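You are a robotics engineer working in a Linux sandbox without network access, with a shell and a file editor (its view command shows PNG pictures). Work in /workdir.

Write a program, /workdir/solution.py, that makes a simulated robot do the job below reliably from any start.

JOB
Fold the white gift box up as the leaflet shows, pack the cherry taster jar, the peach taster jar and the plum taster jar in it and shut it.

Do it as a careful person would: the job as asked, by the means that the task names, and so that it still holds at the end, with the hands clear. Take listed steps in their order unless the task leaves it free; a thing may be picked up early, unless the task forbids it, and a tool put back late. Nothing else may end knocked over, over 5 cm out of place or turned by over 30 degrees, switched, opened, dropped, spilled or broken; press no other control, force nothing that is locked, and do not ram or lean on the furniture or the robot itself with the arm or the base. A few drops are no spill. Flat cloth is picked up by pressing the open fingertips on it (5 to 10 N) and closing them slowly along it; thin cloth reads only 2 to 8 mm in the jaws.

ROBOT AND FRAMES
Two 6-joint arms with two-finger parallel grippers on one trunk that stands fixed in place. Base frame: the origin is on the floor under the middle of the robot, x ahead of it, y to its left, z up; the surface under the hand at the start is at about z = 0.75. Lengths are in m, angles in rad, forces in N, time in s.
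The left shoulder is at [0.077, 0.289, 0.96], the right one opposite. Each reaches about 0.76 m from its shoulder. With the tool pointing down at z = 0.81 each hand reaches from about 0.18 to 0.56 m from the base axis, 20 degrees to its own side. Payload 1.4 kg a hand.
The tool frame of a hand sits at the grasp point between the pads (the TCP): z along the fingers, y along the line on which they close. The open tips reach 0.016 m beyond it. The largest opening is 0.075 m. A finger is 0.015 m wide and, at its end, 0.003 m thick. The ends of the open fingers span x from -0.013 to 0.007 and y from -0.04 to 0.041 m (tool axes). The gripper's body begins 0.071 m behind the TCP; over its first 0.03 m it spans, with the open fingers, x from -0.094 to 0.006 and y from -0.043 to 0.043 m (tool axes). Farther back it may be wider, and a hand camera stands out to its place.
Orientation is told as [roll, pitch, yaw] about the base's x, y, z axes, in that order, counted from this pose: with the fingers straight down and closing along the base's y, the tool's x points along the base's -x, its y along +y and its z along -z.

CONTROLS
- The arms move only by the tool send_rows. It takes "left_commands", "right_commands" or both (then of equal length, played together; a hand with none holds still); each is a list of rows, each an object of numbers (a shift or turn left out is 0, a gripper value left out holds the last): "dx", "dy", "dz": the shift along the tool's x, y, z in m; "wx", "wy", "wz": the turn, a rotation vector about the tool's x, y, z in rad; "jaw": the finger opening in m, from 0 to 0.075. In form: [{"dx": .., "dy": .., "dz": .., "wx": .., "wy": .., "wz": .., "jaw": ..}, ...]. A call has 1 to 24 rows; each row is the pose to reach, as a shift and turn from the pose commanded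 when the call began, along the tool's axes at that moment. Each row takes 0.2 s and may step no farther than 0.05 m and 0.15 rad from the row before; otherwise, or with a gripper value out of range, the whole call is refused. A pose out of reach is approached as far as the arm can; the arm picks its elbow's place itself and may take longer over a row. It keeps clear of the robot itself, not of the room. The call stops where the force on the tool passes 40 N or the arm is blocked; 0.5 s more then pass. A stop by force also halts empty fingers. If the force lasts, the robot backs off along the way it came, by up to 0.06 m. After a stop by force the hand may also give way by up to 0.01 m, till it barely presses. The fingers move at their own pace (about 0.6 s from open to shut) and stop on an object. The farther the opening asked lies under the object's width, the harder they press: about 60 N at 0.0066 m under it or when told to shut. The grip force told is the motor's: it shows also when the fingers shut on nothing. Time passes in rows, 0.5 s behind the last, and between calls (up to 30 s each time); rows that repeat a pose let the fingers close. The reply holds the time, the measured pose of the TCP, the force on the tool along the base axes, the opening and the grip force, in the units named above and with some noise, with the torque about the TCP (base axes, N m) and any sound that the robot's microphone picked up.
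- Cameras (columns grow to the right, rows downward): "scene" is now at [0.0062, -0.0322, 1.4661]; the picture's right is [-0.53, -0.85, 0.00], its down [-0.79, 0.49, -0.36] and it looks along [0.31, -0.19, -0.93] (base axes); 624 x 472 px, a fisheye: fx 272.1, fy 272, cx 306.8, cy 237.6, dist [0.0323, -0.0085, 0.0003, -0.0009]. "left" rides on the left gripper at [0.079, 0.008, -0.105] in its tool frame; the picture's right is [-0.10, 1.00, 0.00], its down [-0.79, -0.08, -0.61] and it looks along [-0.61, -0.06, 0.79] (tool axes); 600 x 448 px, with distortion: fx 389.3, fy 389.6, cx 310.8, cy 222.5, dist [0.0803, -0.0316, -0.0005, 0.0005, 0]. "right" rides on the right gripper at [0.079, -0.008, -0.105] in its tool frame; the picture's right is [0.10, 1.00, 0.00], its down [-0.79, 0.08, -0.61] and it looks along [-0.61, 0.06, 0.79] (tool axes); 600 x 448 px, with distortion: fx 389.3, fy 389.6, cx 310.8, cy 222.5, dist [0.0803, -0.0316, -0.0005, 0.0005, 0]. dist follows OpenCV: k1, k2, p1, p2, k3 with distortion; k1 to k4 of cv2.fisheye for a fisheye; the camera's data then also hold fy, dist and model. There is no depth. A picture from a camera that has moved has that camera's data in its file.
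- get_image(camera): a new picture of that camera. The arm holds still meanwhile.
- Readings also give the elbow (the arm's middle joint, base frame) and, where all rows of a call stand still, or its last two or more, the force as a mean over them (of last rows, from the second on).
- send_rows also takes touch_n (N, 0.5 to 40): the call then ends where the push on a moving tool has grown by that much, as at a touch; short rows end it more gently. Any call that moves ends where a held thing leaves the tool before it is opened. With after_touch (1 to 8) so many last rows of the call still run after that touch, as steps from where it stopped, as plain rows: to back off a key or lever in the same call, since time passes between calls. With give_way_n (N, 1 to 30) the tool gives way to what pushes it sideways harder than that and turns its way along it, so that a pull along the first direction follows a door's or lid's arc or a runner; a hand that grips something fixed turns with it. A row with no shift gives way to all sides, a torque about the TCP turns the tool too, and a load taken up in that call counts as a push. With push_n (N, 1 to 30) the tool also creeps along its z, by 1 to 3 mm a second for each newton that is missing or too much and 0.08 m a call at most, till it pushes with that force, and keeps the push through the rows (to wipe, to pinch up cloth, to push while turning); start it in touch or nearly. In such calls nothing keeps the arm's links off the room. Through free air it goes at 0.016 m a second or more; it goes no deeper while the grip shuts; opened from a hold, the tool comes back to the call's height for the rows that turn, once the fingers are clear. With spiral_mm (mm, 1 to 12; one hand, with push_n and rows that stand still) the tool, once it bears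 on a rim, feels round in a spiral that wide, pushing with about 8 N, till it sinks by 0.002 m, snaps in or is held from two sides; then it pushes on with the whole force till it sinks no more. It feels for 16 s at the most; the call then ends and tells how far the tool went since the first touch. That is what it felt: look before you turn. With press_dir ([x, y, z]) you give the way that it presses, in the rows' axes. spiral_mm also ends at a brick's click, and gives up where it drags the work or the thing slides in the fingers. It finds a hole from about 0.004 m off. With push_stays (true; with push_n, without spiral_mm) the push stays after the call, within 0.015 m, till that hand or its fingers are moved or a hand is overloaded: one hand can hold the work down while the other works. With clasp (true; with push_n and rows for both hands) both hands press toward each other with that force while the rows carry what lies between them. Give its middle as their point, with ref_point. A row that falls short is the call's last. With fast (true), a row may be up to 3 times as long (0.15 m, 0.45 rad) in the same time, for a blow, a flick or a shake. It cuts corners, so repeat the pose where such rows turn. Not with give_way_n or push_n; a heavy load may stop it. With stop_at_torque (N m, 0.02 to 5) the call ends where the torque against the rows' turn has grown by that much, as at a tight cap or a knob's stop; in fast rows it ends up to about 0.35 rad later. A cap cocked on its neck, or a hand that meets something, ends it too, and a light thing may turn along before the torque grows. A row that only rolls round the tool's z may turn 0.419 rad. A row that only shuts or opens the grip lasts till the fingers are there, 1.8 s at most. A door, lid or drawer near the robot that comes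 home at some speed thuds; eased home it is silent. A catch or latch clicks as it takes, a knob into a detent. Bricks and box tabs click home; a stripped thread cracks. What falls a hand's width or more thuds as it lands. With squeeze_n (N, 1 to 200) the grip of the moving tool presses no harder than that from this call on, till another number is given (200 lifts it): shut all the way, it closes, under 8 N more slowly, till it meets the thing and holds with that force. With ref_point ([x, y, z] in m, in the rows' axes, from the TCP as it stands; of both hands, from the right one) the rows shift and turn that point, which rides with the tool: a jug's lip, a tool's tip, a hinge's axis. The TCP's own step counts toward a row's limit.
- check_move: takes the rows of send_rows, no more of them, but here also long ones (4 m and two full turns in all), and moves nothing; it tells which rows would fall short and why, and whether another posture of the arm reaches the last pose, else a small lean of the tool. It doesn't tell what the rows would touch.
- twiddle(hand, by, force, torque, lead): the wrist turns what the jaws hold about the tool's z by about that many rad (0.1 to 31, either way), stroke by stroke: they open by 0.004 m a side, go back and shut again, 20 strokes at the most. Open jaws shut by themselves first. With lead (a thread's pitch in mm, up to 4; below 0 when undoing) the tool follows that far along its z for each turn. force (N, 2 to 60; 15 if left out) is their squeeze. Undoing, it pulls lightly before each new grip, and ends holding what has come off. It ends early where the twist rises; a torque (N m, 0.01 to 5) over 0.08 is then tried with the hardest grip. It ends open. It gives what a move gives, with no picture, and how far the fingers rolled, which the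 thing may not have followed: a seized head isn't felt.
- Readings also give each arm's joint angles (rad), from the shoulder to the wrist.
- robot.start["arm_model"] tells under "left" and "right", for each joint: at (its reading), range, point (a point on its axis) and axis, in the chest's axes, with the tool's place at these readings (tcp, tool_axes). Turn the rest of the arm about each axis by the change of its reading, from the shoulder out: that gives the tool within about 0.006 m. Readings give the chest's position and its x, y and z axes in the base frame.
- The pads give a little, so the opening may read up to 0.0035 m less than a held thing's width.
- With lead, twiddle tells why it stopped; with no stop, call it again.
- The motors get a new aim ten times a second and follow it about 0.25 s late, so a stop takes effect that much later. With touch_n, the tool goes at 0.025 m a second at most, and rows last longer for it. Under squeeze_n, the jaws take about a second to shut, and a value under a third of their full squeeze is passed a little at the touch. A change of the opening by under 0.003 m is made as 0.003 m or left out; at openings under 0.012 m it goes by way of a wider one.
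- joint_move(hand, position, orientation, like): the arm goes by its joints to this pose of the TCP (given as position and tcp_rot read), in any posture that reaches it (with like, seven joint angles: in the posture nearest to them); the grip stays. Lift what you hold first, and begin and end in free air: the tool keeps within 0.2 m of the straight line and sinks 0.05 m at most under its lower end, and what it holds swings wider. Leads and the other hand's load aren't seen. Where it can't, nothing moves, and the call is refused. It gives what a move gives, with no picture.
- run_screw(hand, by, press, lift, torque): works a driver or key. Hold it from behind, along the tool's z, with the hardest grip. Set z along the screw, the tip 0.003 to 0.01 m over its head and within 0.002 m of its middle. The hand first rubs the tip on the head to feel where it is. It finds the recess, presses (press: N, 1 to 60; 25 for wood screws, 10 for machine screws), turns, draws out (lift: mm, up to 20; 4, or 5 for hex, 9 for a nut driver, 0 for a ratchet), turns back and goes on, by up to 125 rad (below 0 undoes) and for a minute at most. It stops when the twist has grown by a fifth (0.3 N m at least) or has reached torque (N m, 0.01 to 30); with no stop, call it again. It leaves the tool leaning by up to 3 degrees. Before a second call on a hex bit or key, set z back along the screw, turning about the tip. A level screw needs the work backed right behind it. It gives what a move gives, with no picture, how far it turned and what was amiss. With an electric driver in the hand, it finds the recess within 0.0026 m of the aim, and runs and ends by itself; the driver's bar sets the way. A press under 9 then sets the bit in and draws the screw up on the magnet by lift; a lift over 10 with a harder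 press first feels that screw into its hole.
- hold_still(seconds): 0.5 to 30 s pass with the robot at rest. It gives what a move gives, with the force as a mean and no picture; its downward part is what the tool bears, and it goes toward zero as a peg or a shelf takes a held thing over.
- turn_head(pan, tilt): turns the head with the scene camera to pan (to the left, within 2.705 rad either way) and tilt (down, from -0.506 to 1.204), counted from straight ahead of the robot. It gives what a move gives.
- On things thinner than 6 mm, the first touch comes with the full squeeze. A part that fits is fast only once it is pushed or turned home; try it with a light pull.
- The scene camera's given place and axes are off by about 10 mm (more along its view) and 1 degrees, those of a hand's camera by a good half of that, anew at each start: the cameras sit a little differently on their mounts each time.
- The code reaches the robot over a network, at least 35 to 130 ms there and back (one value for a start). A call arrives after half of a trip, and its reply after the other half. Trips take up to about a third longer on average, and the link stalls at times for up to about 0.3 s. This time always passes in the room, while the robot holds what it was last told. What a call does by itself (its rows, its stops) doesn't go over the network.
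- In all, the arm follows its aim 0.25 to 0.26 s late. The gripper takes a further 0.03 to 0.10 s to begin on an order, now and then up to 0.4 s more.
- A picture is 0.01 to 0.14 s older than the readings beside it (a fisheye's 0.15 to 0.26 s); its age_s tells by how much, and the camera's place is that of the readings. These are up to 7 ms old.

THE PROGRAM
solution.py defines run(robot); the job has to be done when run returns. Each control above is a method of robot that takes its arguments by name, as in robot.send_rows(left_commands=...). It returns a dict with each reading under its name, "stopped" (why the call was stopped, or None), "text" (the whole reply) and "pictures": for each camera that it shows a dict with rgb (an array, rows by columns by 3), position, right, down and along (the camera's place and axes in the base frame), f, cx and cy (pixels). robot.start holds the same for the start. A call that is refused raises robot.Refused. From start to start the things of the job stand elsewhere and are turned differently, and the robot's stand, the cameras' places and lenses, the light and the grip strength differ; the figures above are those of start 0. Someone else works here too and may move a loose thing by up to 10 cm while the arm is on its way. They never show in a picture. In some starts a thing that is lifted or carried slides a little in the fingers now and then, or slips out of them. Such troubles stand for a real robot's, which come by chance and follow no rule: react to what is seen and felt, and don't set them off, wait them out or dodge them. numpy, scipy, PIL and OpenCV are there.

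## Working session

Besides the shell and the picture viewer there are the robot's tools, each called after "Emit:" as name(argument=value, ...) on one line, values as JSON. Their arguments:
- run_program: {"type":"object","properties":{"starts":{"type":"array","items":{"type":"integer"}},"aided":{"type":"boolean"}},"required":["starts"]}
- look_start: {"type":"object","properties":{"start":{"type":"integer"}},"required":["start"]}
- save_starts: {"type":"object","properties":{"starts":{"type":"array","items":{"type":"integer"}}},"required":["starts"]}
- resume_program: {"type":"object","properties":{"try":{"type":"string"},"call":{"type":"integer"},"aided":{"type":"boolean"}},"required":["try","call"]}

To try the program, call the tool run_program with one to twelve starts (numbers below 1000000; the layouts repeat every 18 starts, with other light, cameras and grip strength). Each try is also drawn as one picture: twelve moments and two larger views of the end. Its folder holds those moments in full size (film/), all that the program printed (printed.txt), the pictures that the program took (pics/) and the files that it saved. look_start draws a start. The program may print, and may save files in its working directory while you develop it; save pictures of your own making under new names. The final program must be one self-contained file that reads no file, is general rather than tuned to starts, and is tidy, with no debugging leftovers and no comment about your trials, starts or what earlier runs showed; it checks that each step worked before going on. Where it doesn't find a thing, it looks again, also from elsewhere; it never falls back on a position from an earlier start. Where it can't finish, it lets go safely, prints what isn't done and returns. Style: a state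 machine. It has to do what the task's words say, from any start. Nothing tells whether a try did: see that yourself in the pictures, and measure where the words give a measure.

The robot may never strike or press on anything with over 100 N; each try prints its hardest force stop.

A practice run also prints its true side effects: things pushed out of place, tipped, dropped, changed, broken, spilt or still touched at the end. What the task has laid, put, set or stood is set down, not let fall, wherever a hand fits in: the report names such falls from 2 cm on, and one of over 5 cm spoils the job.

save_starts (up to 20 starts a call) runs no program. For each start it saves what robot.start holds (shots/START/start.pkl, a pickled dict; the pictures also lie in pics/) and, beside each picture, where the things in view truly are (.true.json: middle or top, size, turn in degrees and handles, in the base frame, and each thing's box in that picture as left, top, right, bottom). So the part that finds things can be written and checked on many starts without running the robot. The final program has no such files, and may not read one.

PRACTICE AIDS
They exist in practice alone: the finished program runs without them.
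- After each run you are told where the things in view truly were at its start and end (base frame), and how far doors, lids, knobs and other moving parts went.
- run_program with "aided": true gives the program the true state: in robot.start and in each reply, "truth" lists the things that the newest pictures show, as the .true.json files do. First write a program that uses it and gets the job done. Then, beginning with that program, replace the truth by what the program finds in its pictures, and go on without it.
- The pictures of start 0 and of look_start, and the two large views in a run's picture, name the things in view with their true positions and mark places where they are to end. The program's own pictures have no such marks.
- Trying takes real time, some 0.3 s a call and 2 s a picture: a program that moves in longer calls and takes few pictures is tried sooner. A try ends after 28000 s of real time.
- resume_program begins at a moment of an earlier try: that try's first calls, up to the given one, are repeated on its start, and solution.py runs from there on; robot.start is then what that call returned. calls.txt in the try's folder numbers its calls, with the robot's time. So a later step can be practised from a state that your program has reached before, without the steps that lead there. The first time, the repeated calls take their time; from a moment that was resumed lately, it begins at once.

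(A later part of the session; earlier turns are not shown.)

```bash
cd /workdir && ls && wc -l src/*.py && cat mk.sh go.sh && ls exp | tail -8 && ls runs | tail -20
```

```text
__pycache__
exp
go.sh
last.sh
mk.sh
old
pics
runs
shots
show.sh
show2.sh
solution.py
src
start0
tools
view
    77 src/cal.py
    58 src/cam.py
   226 src/cell.py
   123 src/dbg.py
   108 src/find.py
   127 src/geo.py
    99 src/jobs.py
   256 src/kin.py
   104 src/look.py
   319 src/main.py
   383 src/motions.py
   199 src/plan.py
   111 src/rig.py
   120 src/rig0.py
   136 src/step.py
   168 src/track.py
  2614 total
#!/bin/bash
# mk.sh experiment.py [checkpoint.pkl]
cd /workdir; cat src/kin.py src/cam.py src/geo.py src/track.py src/look.py src/find.py src/plan.py src/rig.py src/step.py src/motions.py src/jobs.py src/cal.py src/cell.py src/main.py src/dbg.py $1 > solution.py
[ -n "$2" ] && python3 -c "
import sys,zlib,base64
print('BLOB=%r'%base64.b64encode(zlib.compress(open('$2','rb').read())).decode())" >> solution.py
python3 -m py_compile solution.py
#!/bin/bash
# go.sh exp run [call]: build with the run's checkpoint (latest if no call)
cd /workdir; d=$(ls -d runs/$2_*|head -1); n=${3:-$(ls $d | grep -o '^cp[0-9]*' | tr -d cp | sort -n | tail -1)}
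./mk.sh exp/$1.py $d/cp$n.pkl && echo "$d call $n"
e43.py
e44.py
e45.py
e5.py
e6.py
e7.py
e8.py
e9.py
064_start2
065_start2
066_start2
067_start2
068_start2
069_start2
070_start2
071_start2
072_start0
072_start1
072_start10
072_start11
072_start2
072_start3
072_start4
072_start5
072_start6
072_start7
072_start8
072_start9
```

```bash
cd /workdir && cat src/main.py
```

```text
# ---------------------------------------------------------------- the job, step by step

class Step:
    """A piece of folding: when it is due, how it is done, the angles that it should leave, and seats that suit both arms."""

    def __init__(self, title, due, job, outcome, seats, tries=4):
        self.title, self.due, self.job, self.outcome, self.tries = title, due, job, outcome, tries
        self.seats = [(x, y, yaw * DEG) for x, y, yaw in seats]


def side_wall(side, angles):
    return dict(zip([(name, side) for name in ("outer", "top", "inner")], angles))


def rolled(box, side):
    return box["outer", side] > 78 and box["top", side] + box["inner", side] > 155


def eared(box):
    return max(box[name, side] for name in ("front ear", "back ear") for side in (1, -1)) > 40


SIDES = {1: "right", -1: "left"}
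EAR_SEATS = {1: [(0.36, 0.14, -72), (0.35, 0.05, 87)], -1: [(0.35, 0.0, -124), (0.48, 0.12, 72)]}
ROLL_SEATS = {1: [(0.38, 0.09, -85)], -1: [(0.40, -0.03, -88)]}
LID_SEATS = [(0.41, 0.02, -97), (0.39, 0.05, -122)]
JAR_SEATS = [(0.40, 0.03, -128 * DEG), (0.40, 0.05, -55 * DEG)]


def ear_step(wall, side):
    ear = (wall + " ear", side)
    return Step("fold the %s %s in" % (SIDES[side], ear[0]), lambda box: box[ear] < 76 and not rolled(box, side),
                lambda box: ear_job(box, wall, side), {ear: 88}, EAR_SEATS[side])


def tilt_step(side):
    return Step("raise the %s side wall" % SIDES[side], lambda box: box["outer", side] < 14,
                lambda box: tilt_job(box, side), {("outer", side): 21}, EAR_SEATS[side])


def roll_step(side):
    return Step("roll the %s side wall over" % SIDES[side], lambda box: not rolled(box, side),
                lambda box: roll_job(box, side), side_wall(side, (90, 88, 92)), ROLL_SEATS[side], tries=7)


def wing_step(side):
    return Step("fold the %s wing" % SIDES[side], lambda box: box["lid"] < 40 and box["wing", side] < 52,
                lambda box: wing_job(box, side), {("wing", side): 67}, LID_SEATS)


def crimp_step(side):
    return Step("crease the %s wing" % SIDES[side], lambda box: box["lid"] < 40 and box["wing", side] < 84,
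                lambda box: crimp_wing_job(box, side), {("wing", side): 88}, LID_SEATS)


FOLDING = [
    Step("lift the floor off the table", lambda box: box["front"] < 14 and box["back"] < 5, pry_job, {"back": 8}, [(0.40, 0.08, 12)], tries=6),
    Step("raise the front wall", lambda box: box["front"] < 14, raise_front_job, {"front": 25}, [(0.40, 0.08, 12)], tries=5),
    Step("raise the back wall", lambda box: box["back"] < 35, raise_back_job, {"back": 48}, [(0.41, 0.04, 33)]),
    Step("crease the front wall", lambda box: box["front"] < (60 if eared(box) else 80), crease_front_job,
         {"front": 87, ("front ear", 1): -14, ("front ear", -1): -14}, [(0.41, 0.06, 20)]),
    Step("crease the back wall", lambda box: box["back"] < (55 if eared(box) else 76), crease_back_job,
         {"back": 85, ("back ear", 1): -7, ("back ear", -1): -7}, [(0.43, 0.12, -12), (0.50, 0.09, 56)]),
    *[ear_step(wall, side) for side in SIDES for wall in ("front", "back")],
    *map(tilt_step, SIDES), *map(roll_step, SIDES)]

SHUTTING = [
    *map(wing_step, SIDES),
    Step("fold the tuck", lambda box: box["lid"] < 40 and box["tuck"] < 28, tuck_job, {"tuck": 39}, [(0.46, 0.0, -90), (0.40, 0.03, -122)]),
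    Step("crease the tuck", lambda box: box["lid"] < 40 and box["tuck"] < 58, crimp_tuck_job, {"tuck": 70}, LID_SEATS),
    *map(crimp_step, SIDES),
    Step("shut the lid", lambda box: box["lid"] < 85, shut_job, {"lid": 90, "tuck": 89, ("wing", 1): 89, ("wing", -1): 89}, LID_SEATS)]


class State(Enum):
    SURVEY = auto()
    CALIBRATE = auto()
    INSPECT = auto()
    PLAN = auto()
    RESEAT = auto()
    FOLD = auto()
    SEEK_JAR = auto()
    PICK_JAR = auto()
    PLACE_JAR = auto()
    RECOVER = auto()
    FINISH = auto()
    END = auto()


class Packer(Cell):
    """The state machine: each state is a method that does one thing and names the next state."""

    def __init__(self, robot):
        super().__init__(robot)
        self.calibrated, self.packed, self.counts = False, {}, Counter()
        self.step = self.choice = self.goal = self.pickup = None
        self.loose, self.others = (), []

    def run(self, state=State.SURVEY):
        while state is not State.END:
            try:
                state = getattr(self, "on_" + state.name.lower())()
            except (Trouble, self.rig.robot.Refused) as trouble:
                print("%s: %s" % (state.name.lower(), trouble))
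                self.counts["troubles"] += 1
                state = State.END if state is State.FINISH else State.RECOVER if self.counts["troubles"] < 25 else State.FINISH
        print("Not done: " + "; ".join(self.left()) if self.left() else "The box is folded, packed and shut.")

    def left(self):
        """What is still to do."""
        due = lambda steps: [step.title for step in steps if step.due(self.box)]
        return due(FOLDING) + ["pack the %s jar" % name for name in LIDS if name not in self.packed] + due(SHUTTING)

    def worn_out(self, what, most):
        self.counts[what] += 1
        return self.counts[what] > most

    def on_survey(self):
        self.rig.scene_error = np.zeros(6)
        self.rig.take(self.rig.robot.turn_head(pan=0.15 + 0.25 * (self.counts["surveys"] % 3 - 1) * bool(self.counts["surveys"]), tilt=1.2))
        if self.worn_out("surveys", 5):
            return State.FINISH
        share, seat = find_blank(self.survey_table())
        self.box = Box(seat)
        return State.CALIBRATE if share > 0.4 else State.SURVEY

    def on_calibrate(self):
        self.calibrate()
        self.survey_table()
        self.calibrated = True
        return State.PLAN

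    def spreads(self, wide):
        """How far each crease may be from what is expected of it."""
        box = self.box
        spread = {p.name: 8 if abs(box[p.name]) > 3 or wide else 2.5 for p in PANELS[1:]}
        spread["lid"] = 6 if box["back"] > 30 else 2.5
        for side in SIDES:
            if rolled(box, side) and not wide:
                spread.update({name: 1.5 for name in ("front", "back", ("front ear", side), ("back ear", side), *side_wall(side, "abc"))})
        spread.update({name: 30 for name in self.loose})
        return np.r_[1e-3, list(spread.values())] * DEG

    def on_inspect(self):
        """Look at the box, from new places, until the pictures agree on its state."""
        self.box_moved(self.shapes([]))
        lost = False
        for attempt in range(5):
            expected = self.box
            result = locate(self.glance(self.loose), expected, self.spreads(attempt > 2), self.others, lost)
            lost = not result or result.share < 0.45
            if not lost:
                self.box = result.box
                if result.share > 0.6 - 0.03 * attempt and apart(result.box.seat(), expected.seat()) < 45 * MM:
                    self.loose, self.others = (), []
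                    return State.PLAN
        raise Trouble("the box can't be made out")

    def slot(self):
        """Where on the box's floor the next jar goes: as far to the left as the wings and the other jars allow."""
        slots = vec(np.arange(-49, 57)[:, None], [-4, 8, 20], 3).transpose(1, 0, 2).reshape(-1, 3) * MM
        gaps = np.min([norm(slots - foot) for foot in self.packed.values()] + [np.ones(len(slots))], 0)
        return slots[np.argmax(np.minimum(gaps, 48 * MM))]

    def on_plan(self):
        """Find the next piece of work and a way to do it, where the box is or on a better seat."""
        self.wanted, self.step = None, next((step for step in FOLDING + SHUTTING if step.due(self.box)), None)
        if self.step not in FOLDING and len(self.packed) < len(LIDS):
            self.wanted = title = next(name for name in LIDS if name not in self.packed)
            if any(arm.laden for arm in self.arms):
                motions, state = [Ferry(self.box, None, self.slot(), (self.pickup.x[0],) * 2)], State.PLACE_JAR
            else:
                motions, state = [Ferry(self.box, self.jars[title], self.slot())], State.PICK_JAR
            seats = JAR_SEATS
        elif self.step:
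            title, motions, seats, state = self.step.title, self.step.job(self.box), self.step.seats, State.FOLD
        else:
            return State.FINISH
        job = Job(self, *motions)
        self.choice = job.best()
        if not self.choice.good and self.counts["moves", title] < 7:
            far = job.best(seats, np.array([0.08, 0.1, 0.45]))
            if not far.good:
                far = min(far, job.best([(0.4, 0.12, yaw) for yaw in (-2.4, -0.8, 0.8, 2.4)], np.array([0.14, 0.18, 0.9])), key=lambda choice: choice.cost)
            if far.cost < 0.7 * self.choice.cost and far.room > min(self.choice.room, 0.4):
                self.counts["moves", title] += 1
                self.goal = far.seat
                return State.RESEAT
        if self.choice.room < 0:
            raise Trouble("no way to " + title)
        return state

    def on_reseat(self):
        self.wanted = None
        choice = self.plan_move(self.goal)
        if not self.box_moved(self.shapes([self.approach(choice)])):
            self.perform(choice)
        return State.INSPECT

    def on_fold(self):
        step = self.step
        if self.box_moved(self.shapes([self.approach(self.choice)])):
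            return State.FINISH if self.worn_out("false starts", 15) else State.INSPECT
        if self.worn_out(step, step.tries):
            return State.FINISH
        before = self.box
        self.loose, self.others = list(step.outcome), [before] + part_way(before, step.outcome)
        try:
            self.perform(self.choice)
        finally:
            self.box = before.folded(step.outcome)
        return State.INSPECT

    def see_jar(self, sight, around, span, least=0.45):
        """Whether a picture shows the wanted jar near a place; then its foot is noted."""
        score, foot = find_jar(sight, self.wanted, self.level_at(around), span)
        if score > least:
            self.jars[self.wanted] = find_jar(sight, self.wanted, self.level_at(foot), 0.04)[1]
        return score > least

    def in_box(self):
        """Count the wanted jar as packed if it was last seen standing in the box."""
        foot = apply(inv(self.box.seat()), self.jars[self.wanted])
        if (abs(foot[:2]) < [0.075, 0.04]).all():
            self.packed[self.wanted] = foot
            del self.jars[self.wanted]
        return self.wanted in self.packed

    def on_seek_jar(self):
        """Look for the wanted jar all over the table, and then from close by at the likely places."""
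        if self.worn_out(("searches", self.wanted), 6):
            return State.FINISH
        for arm in self.arms:
            self.park(arm)
        last, sight = self.jars[self.wanted], self.rig.sight()
        self.see_jar(sight, last, 0.14) or self.see_jar(sight, vec(0.43, -0.03, 0), 0.36, 0.3)
        for place in (self.jars[self.wanted], self.box.T[:3, 3], last, (last + self.box.T[:3, 3]) / 2):
            arm = self.arms[int(place[1] < 0.1)]
            q = self.clear_postures(arm, place + 0.02 * RANDOM.normal(size=(4000, 3)), (0.25, 0.33))
            if len(q):
                self.travel(arm, min(q, key=lambda q: rotate(arm.tool_at(q) @ arm.mount, GAZE_IN_PICTURE)[2]), keep_other=False)
                if self.see_jar(self.rig.sight(arm), place, 0.14):
                    self.in_box()
                    return State.INSPECT
        return State.SEEK_JAR

    def on_pick_jar(self):
        choice, planned = self.choice, self.jars[self.wanted]
        arm = self.approach(choice)
        if not self.see_jar(self.rig.sight(arm), planned, 0.06):
            return State.SEEK_JAR
        if self.worn_out(("picks", self.wanted), 8):
            return State.FINISH
        if norm(self.jars[self.wanted] - planned) > 15 * MM:
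            return State.PLAN
        self.pickup = Choice(Job(self, Ferry(self.box, self.jars[self.wanted], None)), choice.arms, choice.x, choice.cost)
        self.perform(self.pickup)
        arm.laden = holds_jar(arm)
        return State.PLAN if arm.laden else State.SEEK_JAR

    def on_place_jar(self):
        choice, slot = self.choice, self.slot()
        arm = self.approach(choice)
        arm.laden = holds_jar(arm)
        if not arm.laden:
            return State.SEEK_JAR
        shapes = self.shapes([arm])
        if self.box_moved(shapes):
            return State.FINISH if self.worn_out("false starts", 15) else State.INSPECT
        held = apply(arm.tool @ inv(choice.keys[0][3].T), slot)
        score, seen = find_jar(shapes[0].sight, self.wanted, held, 0.035)
        off = np.clip(rotate(inv(self.box.seat()), seen - held)[0], -8 * MM, 8 * MM) * (score > 0.45)
        self.perform(Choice(Job(self, Ferry(self.box, None, slot - off * EX)), choice.arms, choice.x, choice.cost))
        arm.laden = False
        return State.PLAN if self.see_jar(self.rig.sight(arm), apply(self.box.seat(), slot), 0.05) and self.in_box() else State.SEEK_JAR

    def on_recover(self):
        """Get the hands out of whatever went wrong, and look again."""
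        for arm in sorted(self.arms, key=lambda arm: -arm.tool[2, 3]):
            arm.laden = arm.laden and holds_jar(arm)
            try:
                self.park(arm)
            except Trouble:
                self.back_out(arm, arm.jaw)
        return State.INSPECT if self.calibrated else State.SURVEY

    def on_finish(self):
        """Put back a jar that is still held, and take the hands away."""
        for arm in self.arms:
            if arm.laden:
                keys = Job(self, Ferry(self.box, self.jars[self.wanted], None)).keys(np.r_[self.pickup.x[:-3], 0, 0, 0])[0][::-1]
                q = arm.solve(on_table(0, 0, 0) @ np.array([key.T for key in keys]))[0]
                self.travel(arm, q[0], keep_other=False)
                for goal, key in zip(q[1:], keys[1:]):
                    self.rig.move(arm, goal, key.jaw, speed=0.05, rest=4)
                arm.laden = False
        for arm in sorted(self.arms, key=lambda arm: -arm.tool[2, 3]):
            self.park(arm)
        return State.END


GAZE_IN_PICTURE = EZ


def holds_jar(arm):
    return 33 * MM < arm.gap < 48 * MM


def part_way(box, outcome):
    """States in which a step may leave a side flap that it didn't get home."""
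    sides = [name[1] for name in outcome if name[0] == "inner"]
    curls = [(0, 0), (15, 15), (28, 38), (41, 63), (60, 70), (95, 65)]
    return [box.folded(side_wall(side, (outer, *curl))) for side in sides for outer in range(10, 91, 10) for curl in curls]


def run(robot):
    Packer(robot).run()
```

```bash
cd /workdir && cat src/cell.py src/step.py
```

```text
# ---------------------------------------------------------------- the robot at its table

class Cell:
    """The robot at its table, and what it knows of the things there."""

    def __init__(self, robot):
        self.rig = Rig(robot)
        self.arms = self.rig.arms
        self.box = Box(on_table(0.4, 0.15, 0))
        self.table = self.tray = self.leaflet = self.wanted = None
        self.jars = {}

    @property
    def things(self):
        """What the hands and the box must keep clear of."""
        jars = [Slab(*foot[:2], 0, 0, 0, foot[2] - TABLE + JAR_HEIGHT, JAR_RADIUS) for name, foot in self.jars.items() if name != self.wanted]
        return [thing for thing in (self.tray, self.leaflet) if thing] + jars

    def inside_table(self, pts):
        """How far inside the table's near and right edges points lie."""
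        return rotate(inv(self.table), pts - self.table[:3, 3])[..., :2].min(-1)

    def bare(self, pts):
        """Which points at the table's level are sure to be on the table and before the leaflet."""
        before_leaflet = apply(self.leaflet.back, pts)[:, 0] < -self.leaflet.half[0] - 0.01
        return (self.inside_table(pts) > 0.01) & before_leaflet & (norm(pts[:, :2]) < 0.9)

    def seat_room(self, seats):
        """The room that the box would have on some seats, from other things and from the table's edge."""
        pts = apply(seats, self.box.local().rim())
        return np.concatenate([gap_among(pts, ROBOT_BODY + self.things) / (15 * MM), self.inside_table(pts[..., :4, :]) / (20 * MM)], -1)

    def seat_lack(self, seats):
        """What speaks against seats for the box: their distance and their lack of room."""
        now = self.box.seat()
        away = np.c_[seats[:, :2, 3] - now[:2, 3], 0.05 * (seats[:, :2, 0] - now[:2, 0])] / 0.12
        return np.c_[away, -away, lack(self.seat_room(seats))]

    def stops_toward(self, goal, share):
        """Seats, told from the present one, that lead the box part of the way to a goal and round what lies between."""
        seat = self.box.seat()
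        places = [place_of(seat)]
        way = share * np.r_[goal[:2, 3] - seat[:2, 3], wrap(heading(goal) - heading(seat))]
        detours = vec(*np.mgrid[-0.09:0.091:0.015, -0.09:0.091:0.015], 0).reshape(-1, 3)
        for t in np.linspace(0, 1, 4 + int(abs(way[2])))[1:]:
            options = places[0] + t * way + detours
            passed = places[-1] + np.linspace(0.25, 1, 4)[:, None, None] * (options - places[-1])
            cost = cost_of(lack(self.seat_room(on_table(*np.moveaxis(passed, -1, 0))))).sum(0) + (norm(detours) / 0.01) ** 2
            places.append(options[cost.argmin()] if t < 1 or share < 1 else places[0] + way)
        return list(inv(seat) @ on_table(*np.transpose(places)))

    def plan_move(self, goal):
        """A plan that takes the box to a seat, or as far toward it as the hands can at once."""
        spin = abs(wrap(heading(goal) - heading(self.box.seat())))
        for share in np.array([1, 0.5, 0.25]) / max(1, spin / (1.0 if self.box["back"] < 35 else 2.2)):
            choice = Job(self, *move_job(self.box, self.stops_toward(goal, share))).best()
            if choice.room > 0.4:
                return choice
        raise Trouble("the box can't be moved")

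    # Moving

    def travel(self, arm, goal, jaw=None, keep_other=True):
        """Bring an arm to joint angles through free air."""
        jaw = arm.jaw if jaw is None else jaw
        for _ in range(3):
            self.rig.settle(arm)
            if abs(arm.aims[:6] + arm.bend(goal) - goal).max() < 1e-3 and arm.jaw == jaw:
                return
            way = route(arm, goal, max(jaw, arm.gap), self.rig.other(arm), self.box, self.things)
            if way is None and not keep_other:
                self.park(self.rig.other(arm))
                return self.travel(arm, goal, jaw)
            if way is None:
                raise Trouble("no free way for the %s arm" % arm.side)
            self.rig.move(arm, way, jaw)
            if abs(arm.q - goal).max() < 0.04:
                return
            arm.astray = True
        raise Trouble("the %s arm is held up" % arm.side)

    def park(self, arm):
        side = np.sign(arm.chain.point[0, 1])
        self.travel(arm, arm.solve(pose(turn(side * 0.6 * EZ) @ DOWN, [0.25, side * 0.43, TABLE + 0.24]))[0])

    def back_out(self, arm, jaw):
        """Let go where the hand is, and draw it back along its fingers as far as the arm reaches."""
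        q, leeway = arm.solve(backed(arm.tool, np.linspace(0, 70 * MM, 8)))
        jaw = 0 if arm.laden else max(jaw, arm.gap)
        self.rig.move(arm, arm.q, jaw, rest=3)
        self.rig.move(arm, q[:max(1, int(np.cumprod(leeway > 0).sum()))], jaw, speed=0.08)

    def joints(self, choice):
        return [arm.solve(self.box.seat() @ np.array([key.T for key in keys]))[0] for arm, keys in zip(choice.arms, choice.keys)]

    def approach(self, choice):
        """Bring the hand that begins a plan to its first key; gives its arm."""
        joints, (first, second) = self.joints(choice), choice.arms
        if len(joints) == 1 or room_between(both_balls(first, joints[0], WIDE), standing(second)).min() < 1.5:
            self.park(second)
        hand = min(moments(choice.keys)[0])
        self.travel(choice.arms[hand], joints[hand][0], choice.keys[hand][0].jaw, keep_other=False)
        return choice.arms[hand]

    def perform(self, choice):
        """Play a plan's keys; after a stop the hands let go and back out."""
        seat, joints, begun = self.box.seat(), self.joints(choice), []

        def manner(moment):
            hand, i = min(moment.items())
            pace = choice.keys[hand][i].pace
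            return list(moment), pace, i == 0, i * bool(pace["rest"])

        try:
            for (hands, pace, arriving, _), group in groupby(moments(choice.keys), manner):
                group, motions = list(group), {}
                for hand in hands:
                    arm, steps = choice.arms[hand], [moment[hand] for moment in group]
                    keys = [choice.keys[hand][i] for i in steps]
                    if arriving:
                        self.travel(arm, joints[hand][0], keys[0].jaw)
                        begun.append(hand)
                    else:
                        motions[arm] = joints[hand][steps], [key.jaw for key in keys], np.array([key.load(seat) for key in keys])
                if motions and not self.rig.move_together(motions, **pace) and self.rig.reply["stopped"]:
                    raise Trouble("a move was stopped: %s" % self.rig.reply["stopped"])
                if keys[-1].box:
                    self.box = keys[-1].box.at(seat @ keys[-1].box.T)
        except Trouble:
            for hand in sorted(begun, reverse=True):
                self.back_out(choice.arms[hand], choice.keys[hand][-1].jaw)
            raise

    # Looking

    def clear_postures(self, arm, targets, distance):
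        """Postures in free air from which a hand's camera points at one of some targets."""
        q = viewpoints(arm, targets, distance, len(targets))
        side = np.sign(arm.chain.point[0, 1]) * (balls(arm, q, arm.jaw)[:, :OUTER, 1] - targets[:, 1].mean())
        q = q[np.argsort(side.min(1) < -0.05, kind="stable")[:max(30, min(200, (side.min(1) > -0.05).sum()))]]
        q = q[free_room(arm, q, arm.jaw, self.rig.other(arm), self.box, self.things).min(1) > 4]
        return q[np.argsort(norm((q - arm.q) * JOINT_WEIGHTS) + RANDOM.random(len(q)))]

    def viewpoint(self, arm, names):
        """A posture from which a hand's camera shows much of the box, and of some panels above all; or None."""
        targets = self.box.spot("floor", 0, 15, 30) + 0.02 * RANDOM.normal(size=(4000, 3))
        q = self.clear_postures(arm, targets, (0.28, 0.38))[:40]
        fingers = Sight(arm.lens, arm.tool @ arm.mount, np.c_[balls(arm, arm.q, arm.gap), RADII])
        weights = np.array([3 if p.name in names else 0.5 for p in PANELS])
        worth = lambda q: weights @ np.sqrt(np.bincount(edge_rows(self.box, fingers, arm.tool_at(q) @ arm.mount)[0], minlength=len(PANELS)))
        return max(q, key=worth, default=None)

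    def shapes(self, arms):
        """Pictures from some hands and from the head, ready for finding the box."""
        return [Shape(self.rig.sight(arm), self.bare) for arm in arms + [None]]

    def glance(self, names):
        """Bring the free hands to where they see the box well, and take pictures."""
        looking = []
        for arm in sorted(self.arms, key=lambda arm: -arm.tool[2, 3]):
            goal = None if arm.laden else self.viewpoint(arm, names)
            if goal is None:
                self.park(arm)
            else:
                self.travel(arm, goal, keep_other=bool(looking))
                looking.append(arm)
        return self.shapes(looking)

    def box_moved(self, shapes):
        """Whether some pictures show the box away from where it was; then that is where it is taken to be."""
        box = displaced(shapes, self.box)
        self.box = box or self.box
        return box is not None

    def level_at(self, p):
        """The point under p on the table, on the tray or on the box's floor."""
        within = lambda seat, half: (abs(apply(inv(seat), p)[:2]) < half).all()
        height = 4 * MM * within(self.tray.seat, self.tray.half) or CARD * within(self.box.seat(), [0.09, 0.05])
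        return np.r_[p[:2], TABLE + height]

    def survey_table(self):
        """Find the table's edges, the leaflet, the tray and the jars in a picture of the scene camera; gives the picture."""
        for arm in self.arms[::-1]:
            self.park(arm)
        sight = self.rig.sight()
        self.table, (share, tray) = find_table(sight)[1], find_tray(sight)
        if share < 0.3:
            raise Trouble("the tray isn't in view")
        foot = find_leaflet(sight, self.table)[1]
        self.tray = Slab(*tray[:2, 3], heading(tray), *TRAY[:2], TRAY[2])
        self.leaflet = Slab(*apply(foot, [LEAFLET[1] / 2, 0, 0])[:2], heading(foot), *LEAFLET[[1, 0, 2]])
        self.jars = {name: find_jar(sight, name, self.level_at(tray[:3, 3]), 0.16)[1] for name in LIDS}
        return sight

    def calibrate(self):
        """Learn the arms' and cameras' errors from pictures of the flat blank."""
        survey = Survey(self.arms, self.box)
        for arm in self.arms:
            arm.error = Arm.USUAL.copy()
            target = apply(self.box.T, RANDOM.uniform([-0.1, -0.03, 0], [0.1, 0.12, 0], (5000, 3)))
            q = viewpoints(arm, target, (0.24, 0.33), len(target))
            q = q[free_room(arm, q, WIDE, self.rig.other(arm), self.box, self.things).min(1) > 4]
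            if len(q) < 14:
                raise Trouble("the %s camera can't be brought over the blank" % arm.side)
            chosen = [q[norm(q - np.median(q, 0)).argmin()]]
            while len(chosen) < 14:
                chosen.append(q[norm((q[:, None] - chosen) * JOINT_WEIGHTS).min(1).argmax()])
            for goal in chosen:
                self.travel(arm, goal, WIDE)
                if survey.add(arm, self.rig.sight(arm)) and len(survey.shots[arm]) in (1, 3):
                    survey.solve()
                if len(survey.shots[arm]) == 9:
                    break
            if len(survey.shots[arm]) < 5:
                raise Trouble("the %s camera doesn't find the blank" % arm.side)
            survey.solve()
            survey.add_fingertips(arm)
            self.park(arm)
        self.misfit, sight = survey.solve(), self.rig.sight()
        if apart(find_blank(sight)[1], self.box.T) > 15 * MM:
            raise Trouble("the blank was moved while it was measured")
        self.box = survey.box
        result = fit(self.box, [sight], np.zeros(6), np.zeros(len(PANELS)), [np.repeat([0.02, 0.015], 3)], (12, 8, 4, 3, 2))
        self.rig.scene_error = difference(result.cameras[0], sight.view.T)


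# ---------------------------------------------------------------- planning a step for one or two hands

class Key:
    """A pose of a hand in the frame of the box's seat, for many candidate plans at once.

    Keys are played by stage; those of two hands in the same stage are played together.
    """

    def __init__(self, stage, T, jaw, box, force=np.zeros(3), touched=(), depth=30 * MM, torque=np.zeros(3), gap=None,
                 speed=0.1, rest=0, **options):
        self.stage, self.T, self.jaw, self.box, self.touched, self.depth = stage, T, jaw, box, touched, depth
        self.force, self.torque = (np.broadcast_to(v, T.shape[:-2] + (3,)) for v in (force, torque))
        self.gap, self.fixed = np.broadcast_to(jaw if gap is None else gap, T.shape[:-2]), False
        self.pace = dict(speed=speed, rest=rest, **options)

    def load(self, seat):
        return np.concatenate([rotate(seat, self.force), rotate(seat, self.torque)], -1)


def moments(all_keys):
    """The keys in their order; each moment tells for the hands that move which of their keys they go to."""
    order = []
    for stage in sorted({key.stage for keys in all_keys for key in keys}):
        lists = [[(hand, i) for i, key in enumerate(keys) if key.stage == stage] for hand, keys in enumerate(all_keys)]
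        order += [dict(pairs) for pairs in zip(*filter(None, lists))]
    return order


class Job:
    """What the hands do in one step, the holding hand first, and the search for the details of their motions.

    A plan is a row of numbers: those of each motion, then the x, y and yaw of the box's seat.
    """

    def __init__(self, cell, *motions):
        self.cell, self.motions = cell, motions
        self.lo, self.hi = np.array([b for m in motions for b in m.bounds], float).T
        self.cuts = np.cumsum([len(m.bounds) for m in motions])

    def keys(self, x):
        """The keys of one plan, or without repetitions those of many."""
        all_keys = [m.keys(*part) for m, part in zip(self.motions, np.split(x.T, self.cuts))]
        if x.ndim > 1:
            all_keys = [list(dict.fromkeys(keys)) for keys in all_keys]
        for key in all_keys[-1]:
            if key.fixed:
                key.T = inv(on_table(*x.T[-3:])) @ key.T
        return all_keys

    def reach(self, arm, seats, keys):
        """An arm's joint angles at its keys, how far they give there, and the room that is left to its limits."""
        T, load = seats @ np.array([key.T for key in keys]), np.array([key.load(seats) for key in keys])
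        q, leeway = arm.solve(T)
        levers = arm.levers(q)
        give = (levers * load[..., None, :]).sum(-1) / STIFFNESS
        lag, tips = norm((levers[..., :3] * give[..., None]).sum(-2)), apply(T, TIP)
        borne = np.where(tips[..., 2] < TABLE + 10 * MM, self.cell.inside_table(tips) / (8 * MM), 9)
        jumps = abs(np.diff(q, axis=0)).max(2) * np.array([[a.fixed == b.fixed] for a, b in zip(keys, keys[1:])])
        return q, give, np.vstack([leeway / 0.07, arm.leeway(q + give) / 0.07, (78 * MM - lag) / (7 * MM), borne, (1.3 - jumps) / 0.25]).T

    def rooms(self, arms, x):
        """All the room that plans leave, and what else speaks against them."""
        seats, all_keys = on_table(*x[:, -3:].T), self.keys(x)
        rooms, centres, now, seen = [], [], {}, set()
        for arm, keys in zip(arms, all_keys):
            q, give, room = self.reach(arm, seats, keys)
            centres.append(both_balls(arm, q, np.array([key.gap for key in keys]), give))
            rooms += [room, room_around(centres[-1], self.cell.things).min(0)]
        for moment in moments(all_keys):
            for hand, i in moment.items():
                now[hand] = all_keys[hand][i], centres[hand][:, i]
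            box = all_keys[hand][i].box or box
            for key, at in now.values():
                if (id(key.T), key.gap.flat[0], id(box)) not in seen:
                    rooms.append(room_at(at[0], box, seats, key.touched, key.depth))
                    seen.add((id(key.T), key.gap.flat[0], id(box)))
            if len(now) == 2:
                rooms.append(room_between(now[0][1], now[1][1]))
        flaws = self.motions[0].strain(*all_keys)
        for m, part in zip(self.motions, np.split(x.T, self.cuts)):
            flaws = flaws + m.flaws(*part)
            rooms += [np.transpose([room]) for room in m.rooms(*part)]
        return np.hstack(rooms), np.transpose(flaws)

    def shortfalls(self, arms, x):
        rooms, flaws = self.rooms(arms, x)
        return np.c_[lack(rooms), flaws, -flaws, self.cell.seat_lack(on_table(*x[:, -3:].T))]

    def guesses(self, arms, lo, hi, count):
        """Random plans that are within easy reach: for each of some seats the best few of many draws for each hand."""
        seats = RANDOM.uniform(lo[-3:], hi[-3:], (400, 3))
        seats = seats[np.argsort(cost_of(self.cell.seat_lack(on_table(*seats.T))))[:40]]
        x = RANDOM.uniform(lo, hi, (1600, len(lo)))
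        x[:, -3:] = np.repeat(seats, 40, 0)
        parts, total = [], 0
        for arm, keys, part in zip(arms, self.keys(x), np.split(x, self.cuts, 1)):
            cost = cost_of(lack(self.reach(arm, on_table(*x[:, -3:].T), keys)[2])).reshape(40, 40)
            best = (np.argsort(cost)[:, :5] + 40 * np.arange(40)[:, None]).ravel()
            parts.append(part[best])
            total = total + cost.ravel()[best]
        x = np.hstack(parts + [np.repeat(seats, 5, 0)])[np.argsort(total)[:100]]
        return x[np.argsort(cost_of(self.shortfalls(arms, x)))[:count]]

    def search(self, arms, place, span, rounds, first=None):
        """A plan for these arms, with the box's seat within a span of a place."""
        lo, hi = np.r_[self.lo, place - span], np.r_[self.hi, place + span]
        x = self.guesses(arms, lo, hi, rounds[0]) if first is None else [np.clip(first, lo, hi)]
        return Choice(self, arms, *descend(lambda x: self.shortfalls(arms, x), x, lo, hi, rounds))

    def best(self, places=None, span=np.zeros(3), effort=2):
        """Search at each place with each arm in each part; search again while the best plan is cramped; then polish it."""
        rounds, arms = [5] * 3 + [3] * 3 + [1] * 3, self.cell.arms
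        orders = [order for order in (arms, arms[::-1]) if all(arm.laden == m.laden for arm, m in zip(order, self.motions))]
        trials = [(order, np.array(place), span) for order in orders for place in places or [place_of(self.cell.box.seat())]]
        if not trials:
            raise Trouble("no hand is free")
        found = [self.search(*trial, rounds) for trial in trials]
        for _ in range(effort):
            first = min(found, key=lambda choice: choice.cost)
            for i in np.argsort([choice.cost for choice in found])[:2]:
                if first.room < 1 and found[i].cost < 4 * first.cost + 50:
                    found[i] = min(found[i], self.search(*trials[i], rounds), key=lambda choice: choice.cost)
        i = np.argmin([choice.cost for choice in found])
        return self.search(*trials[i], [1] * 8, found[i].x)


class Choice:
    """A job with its details settled."""

    def __init__(self, job, arms, x, cost):
        self.job, self.arms, self.x, self.cost = job, arms, x, cost
        self.room = job.rooms(arms, x[None])[0].min()
        self.seat, self.keys = on_table(*x[-3:]), job.keys(x)
        self.good = self.room > 0.5 and cost < 40
```

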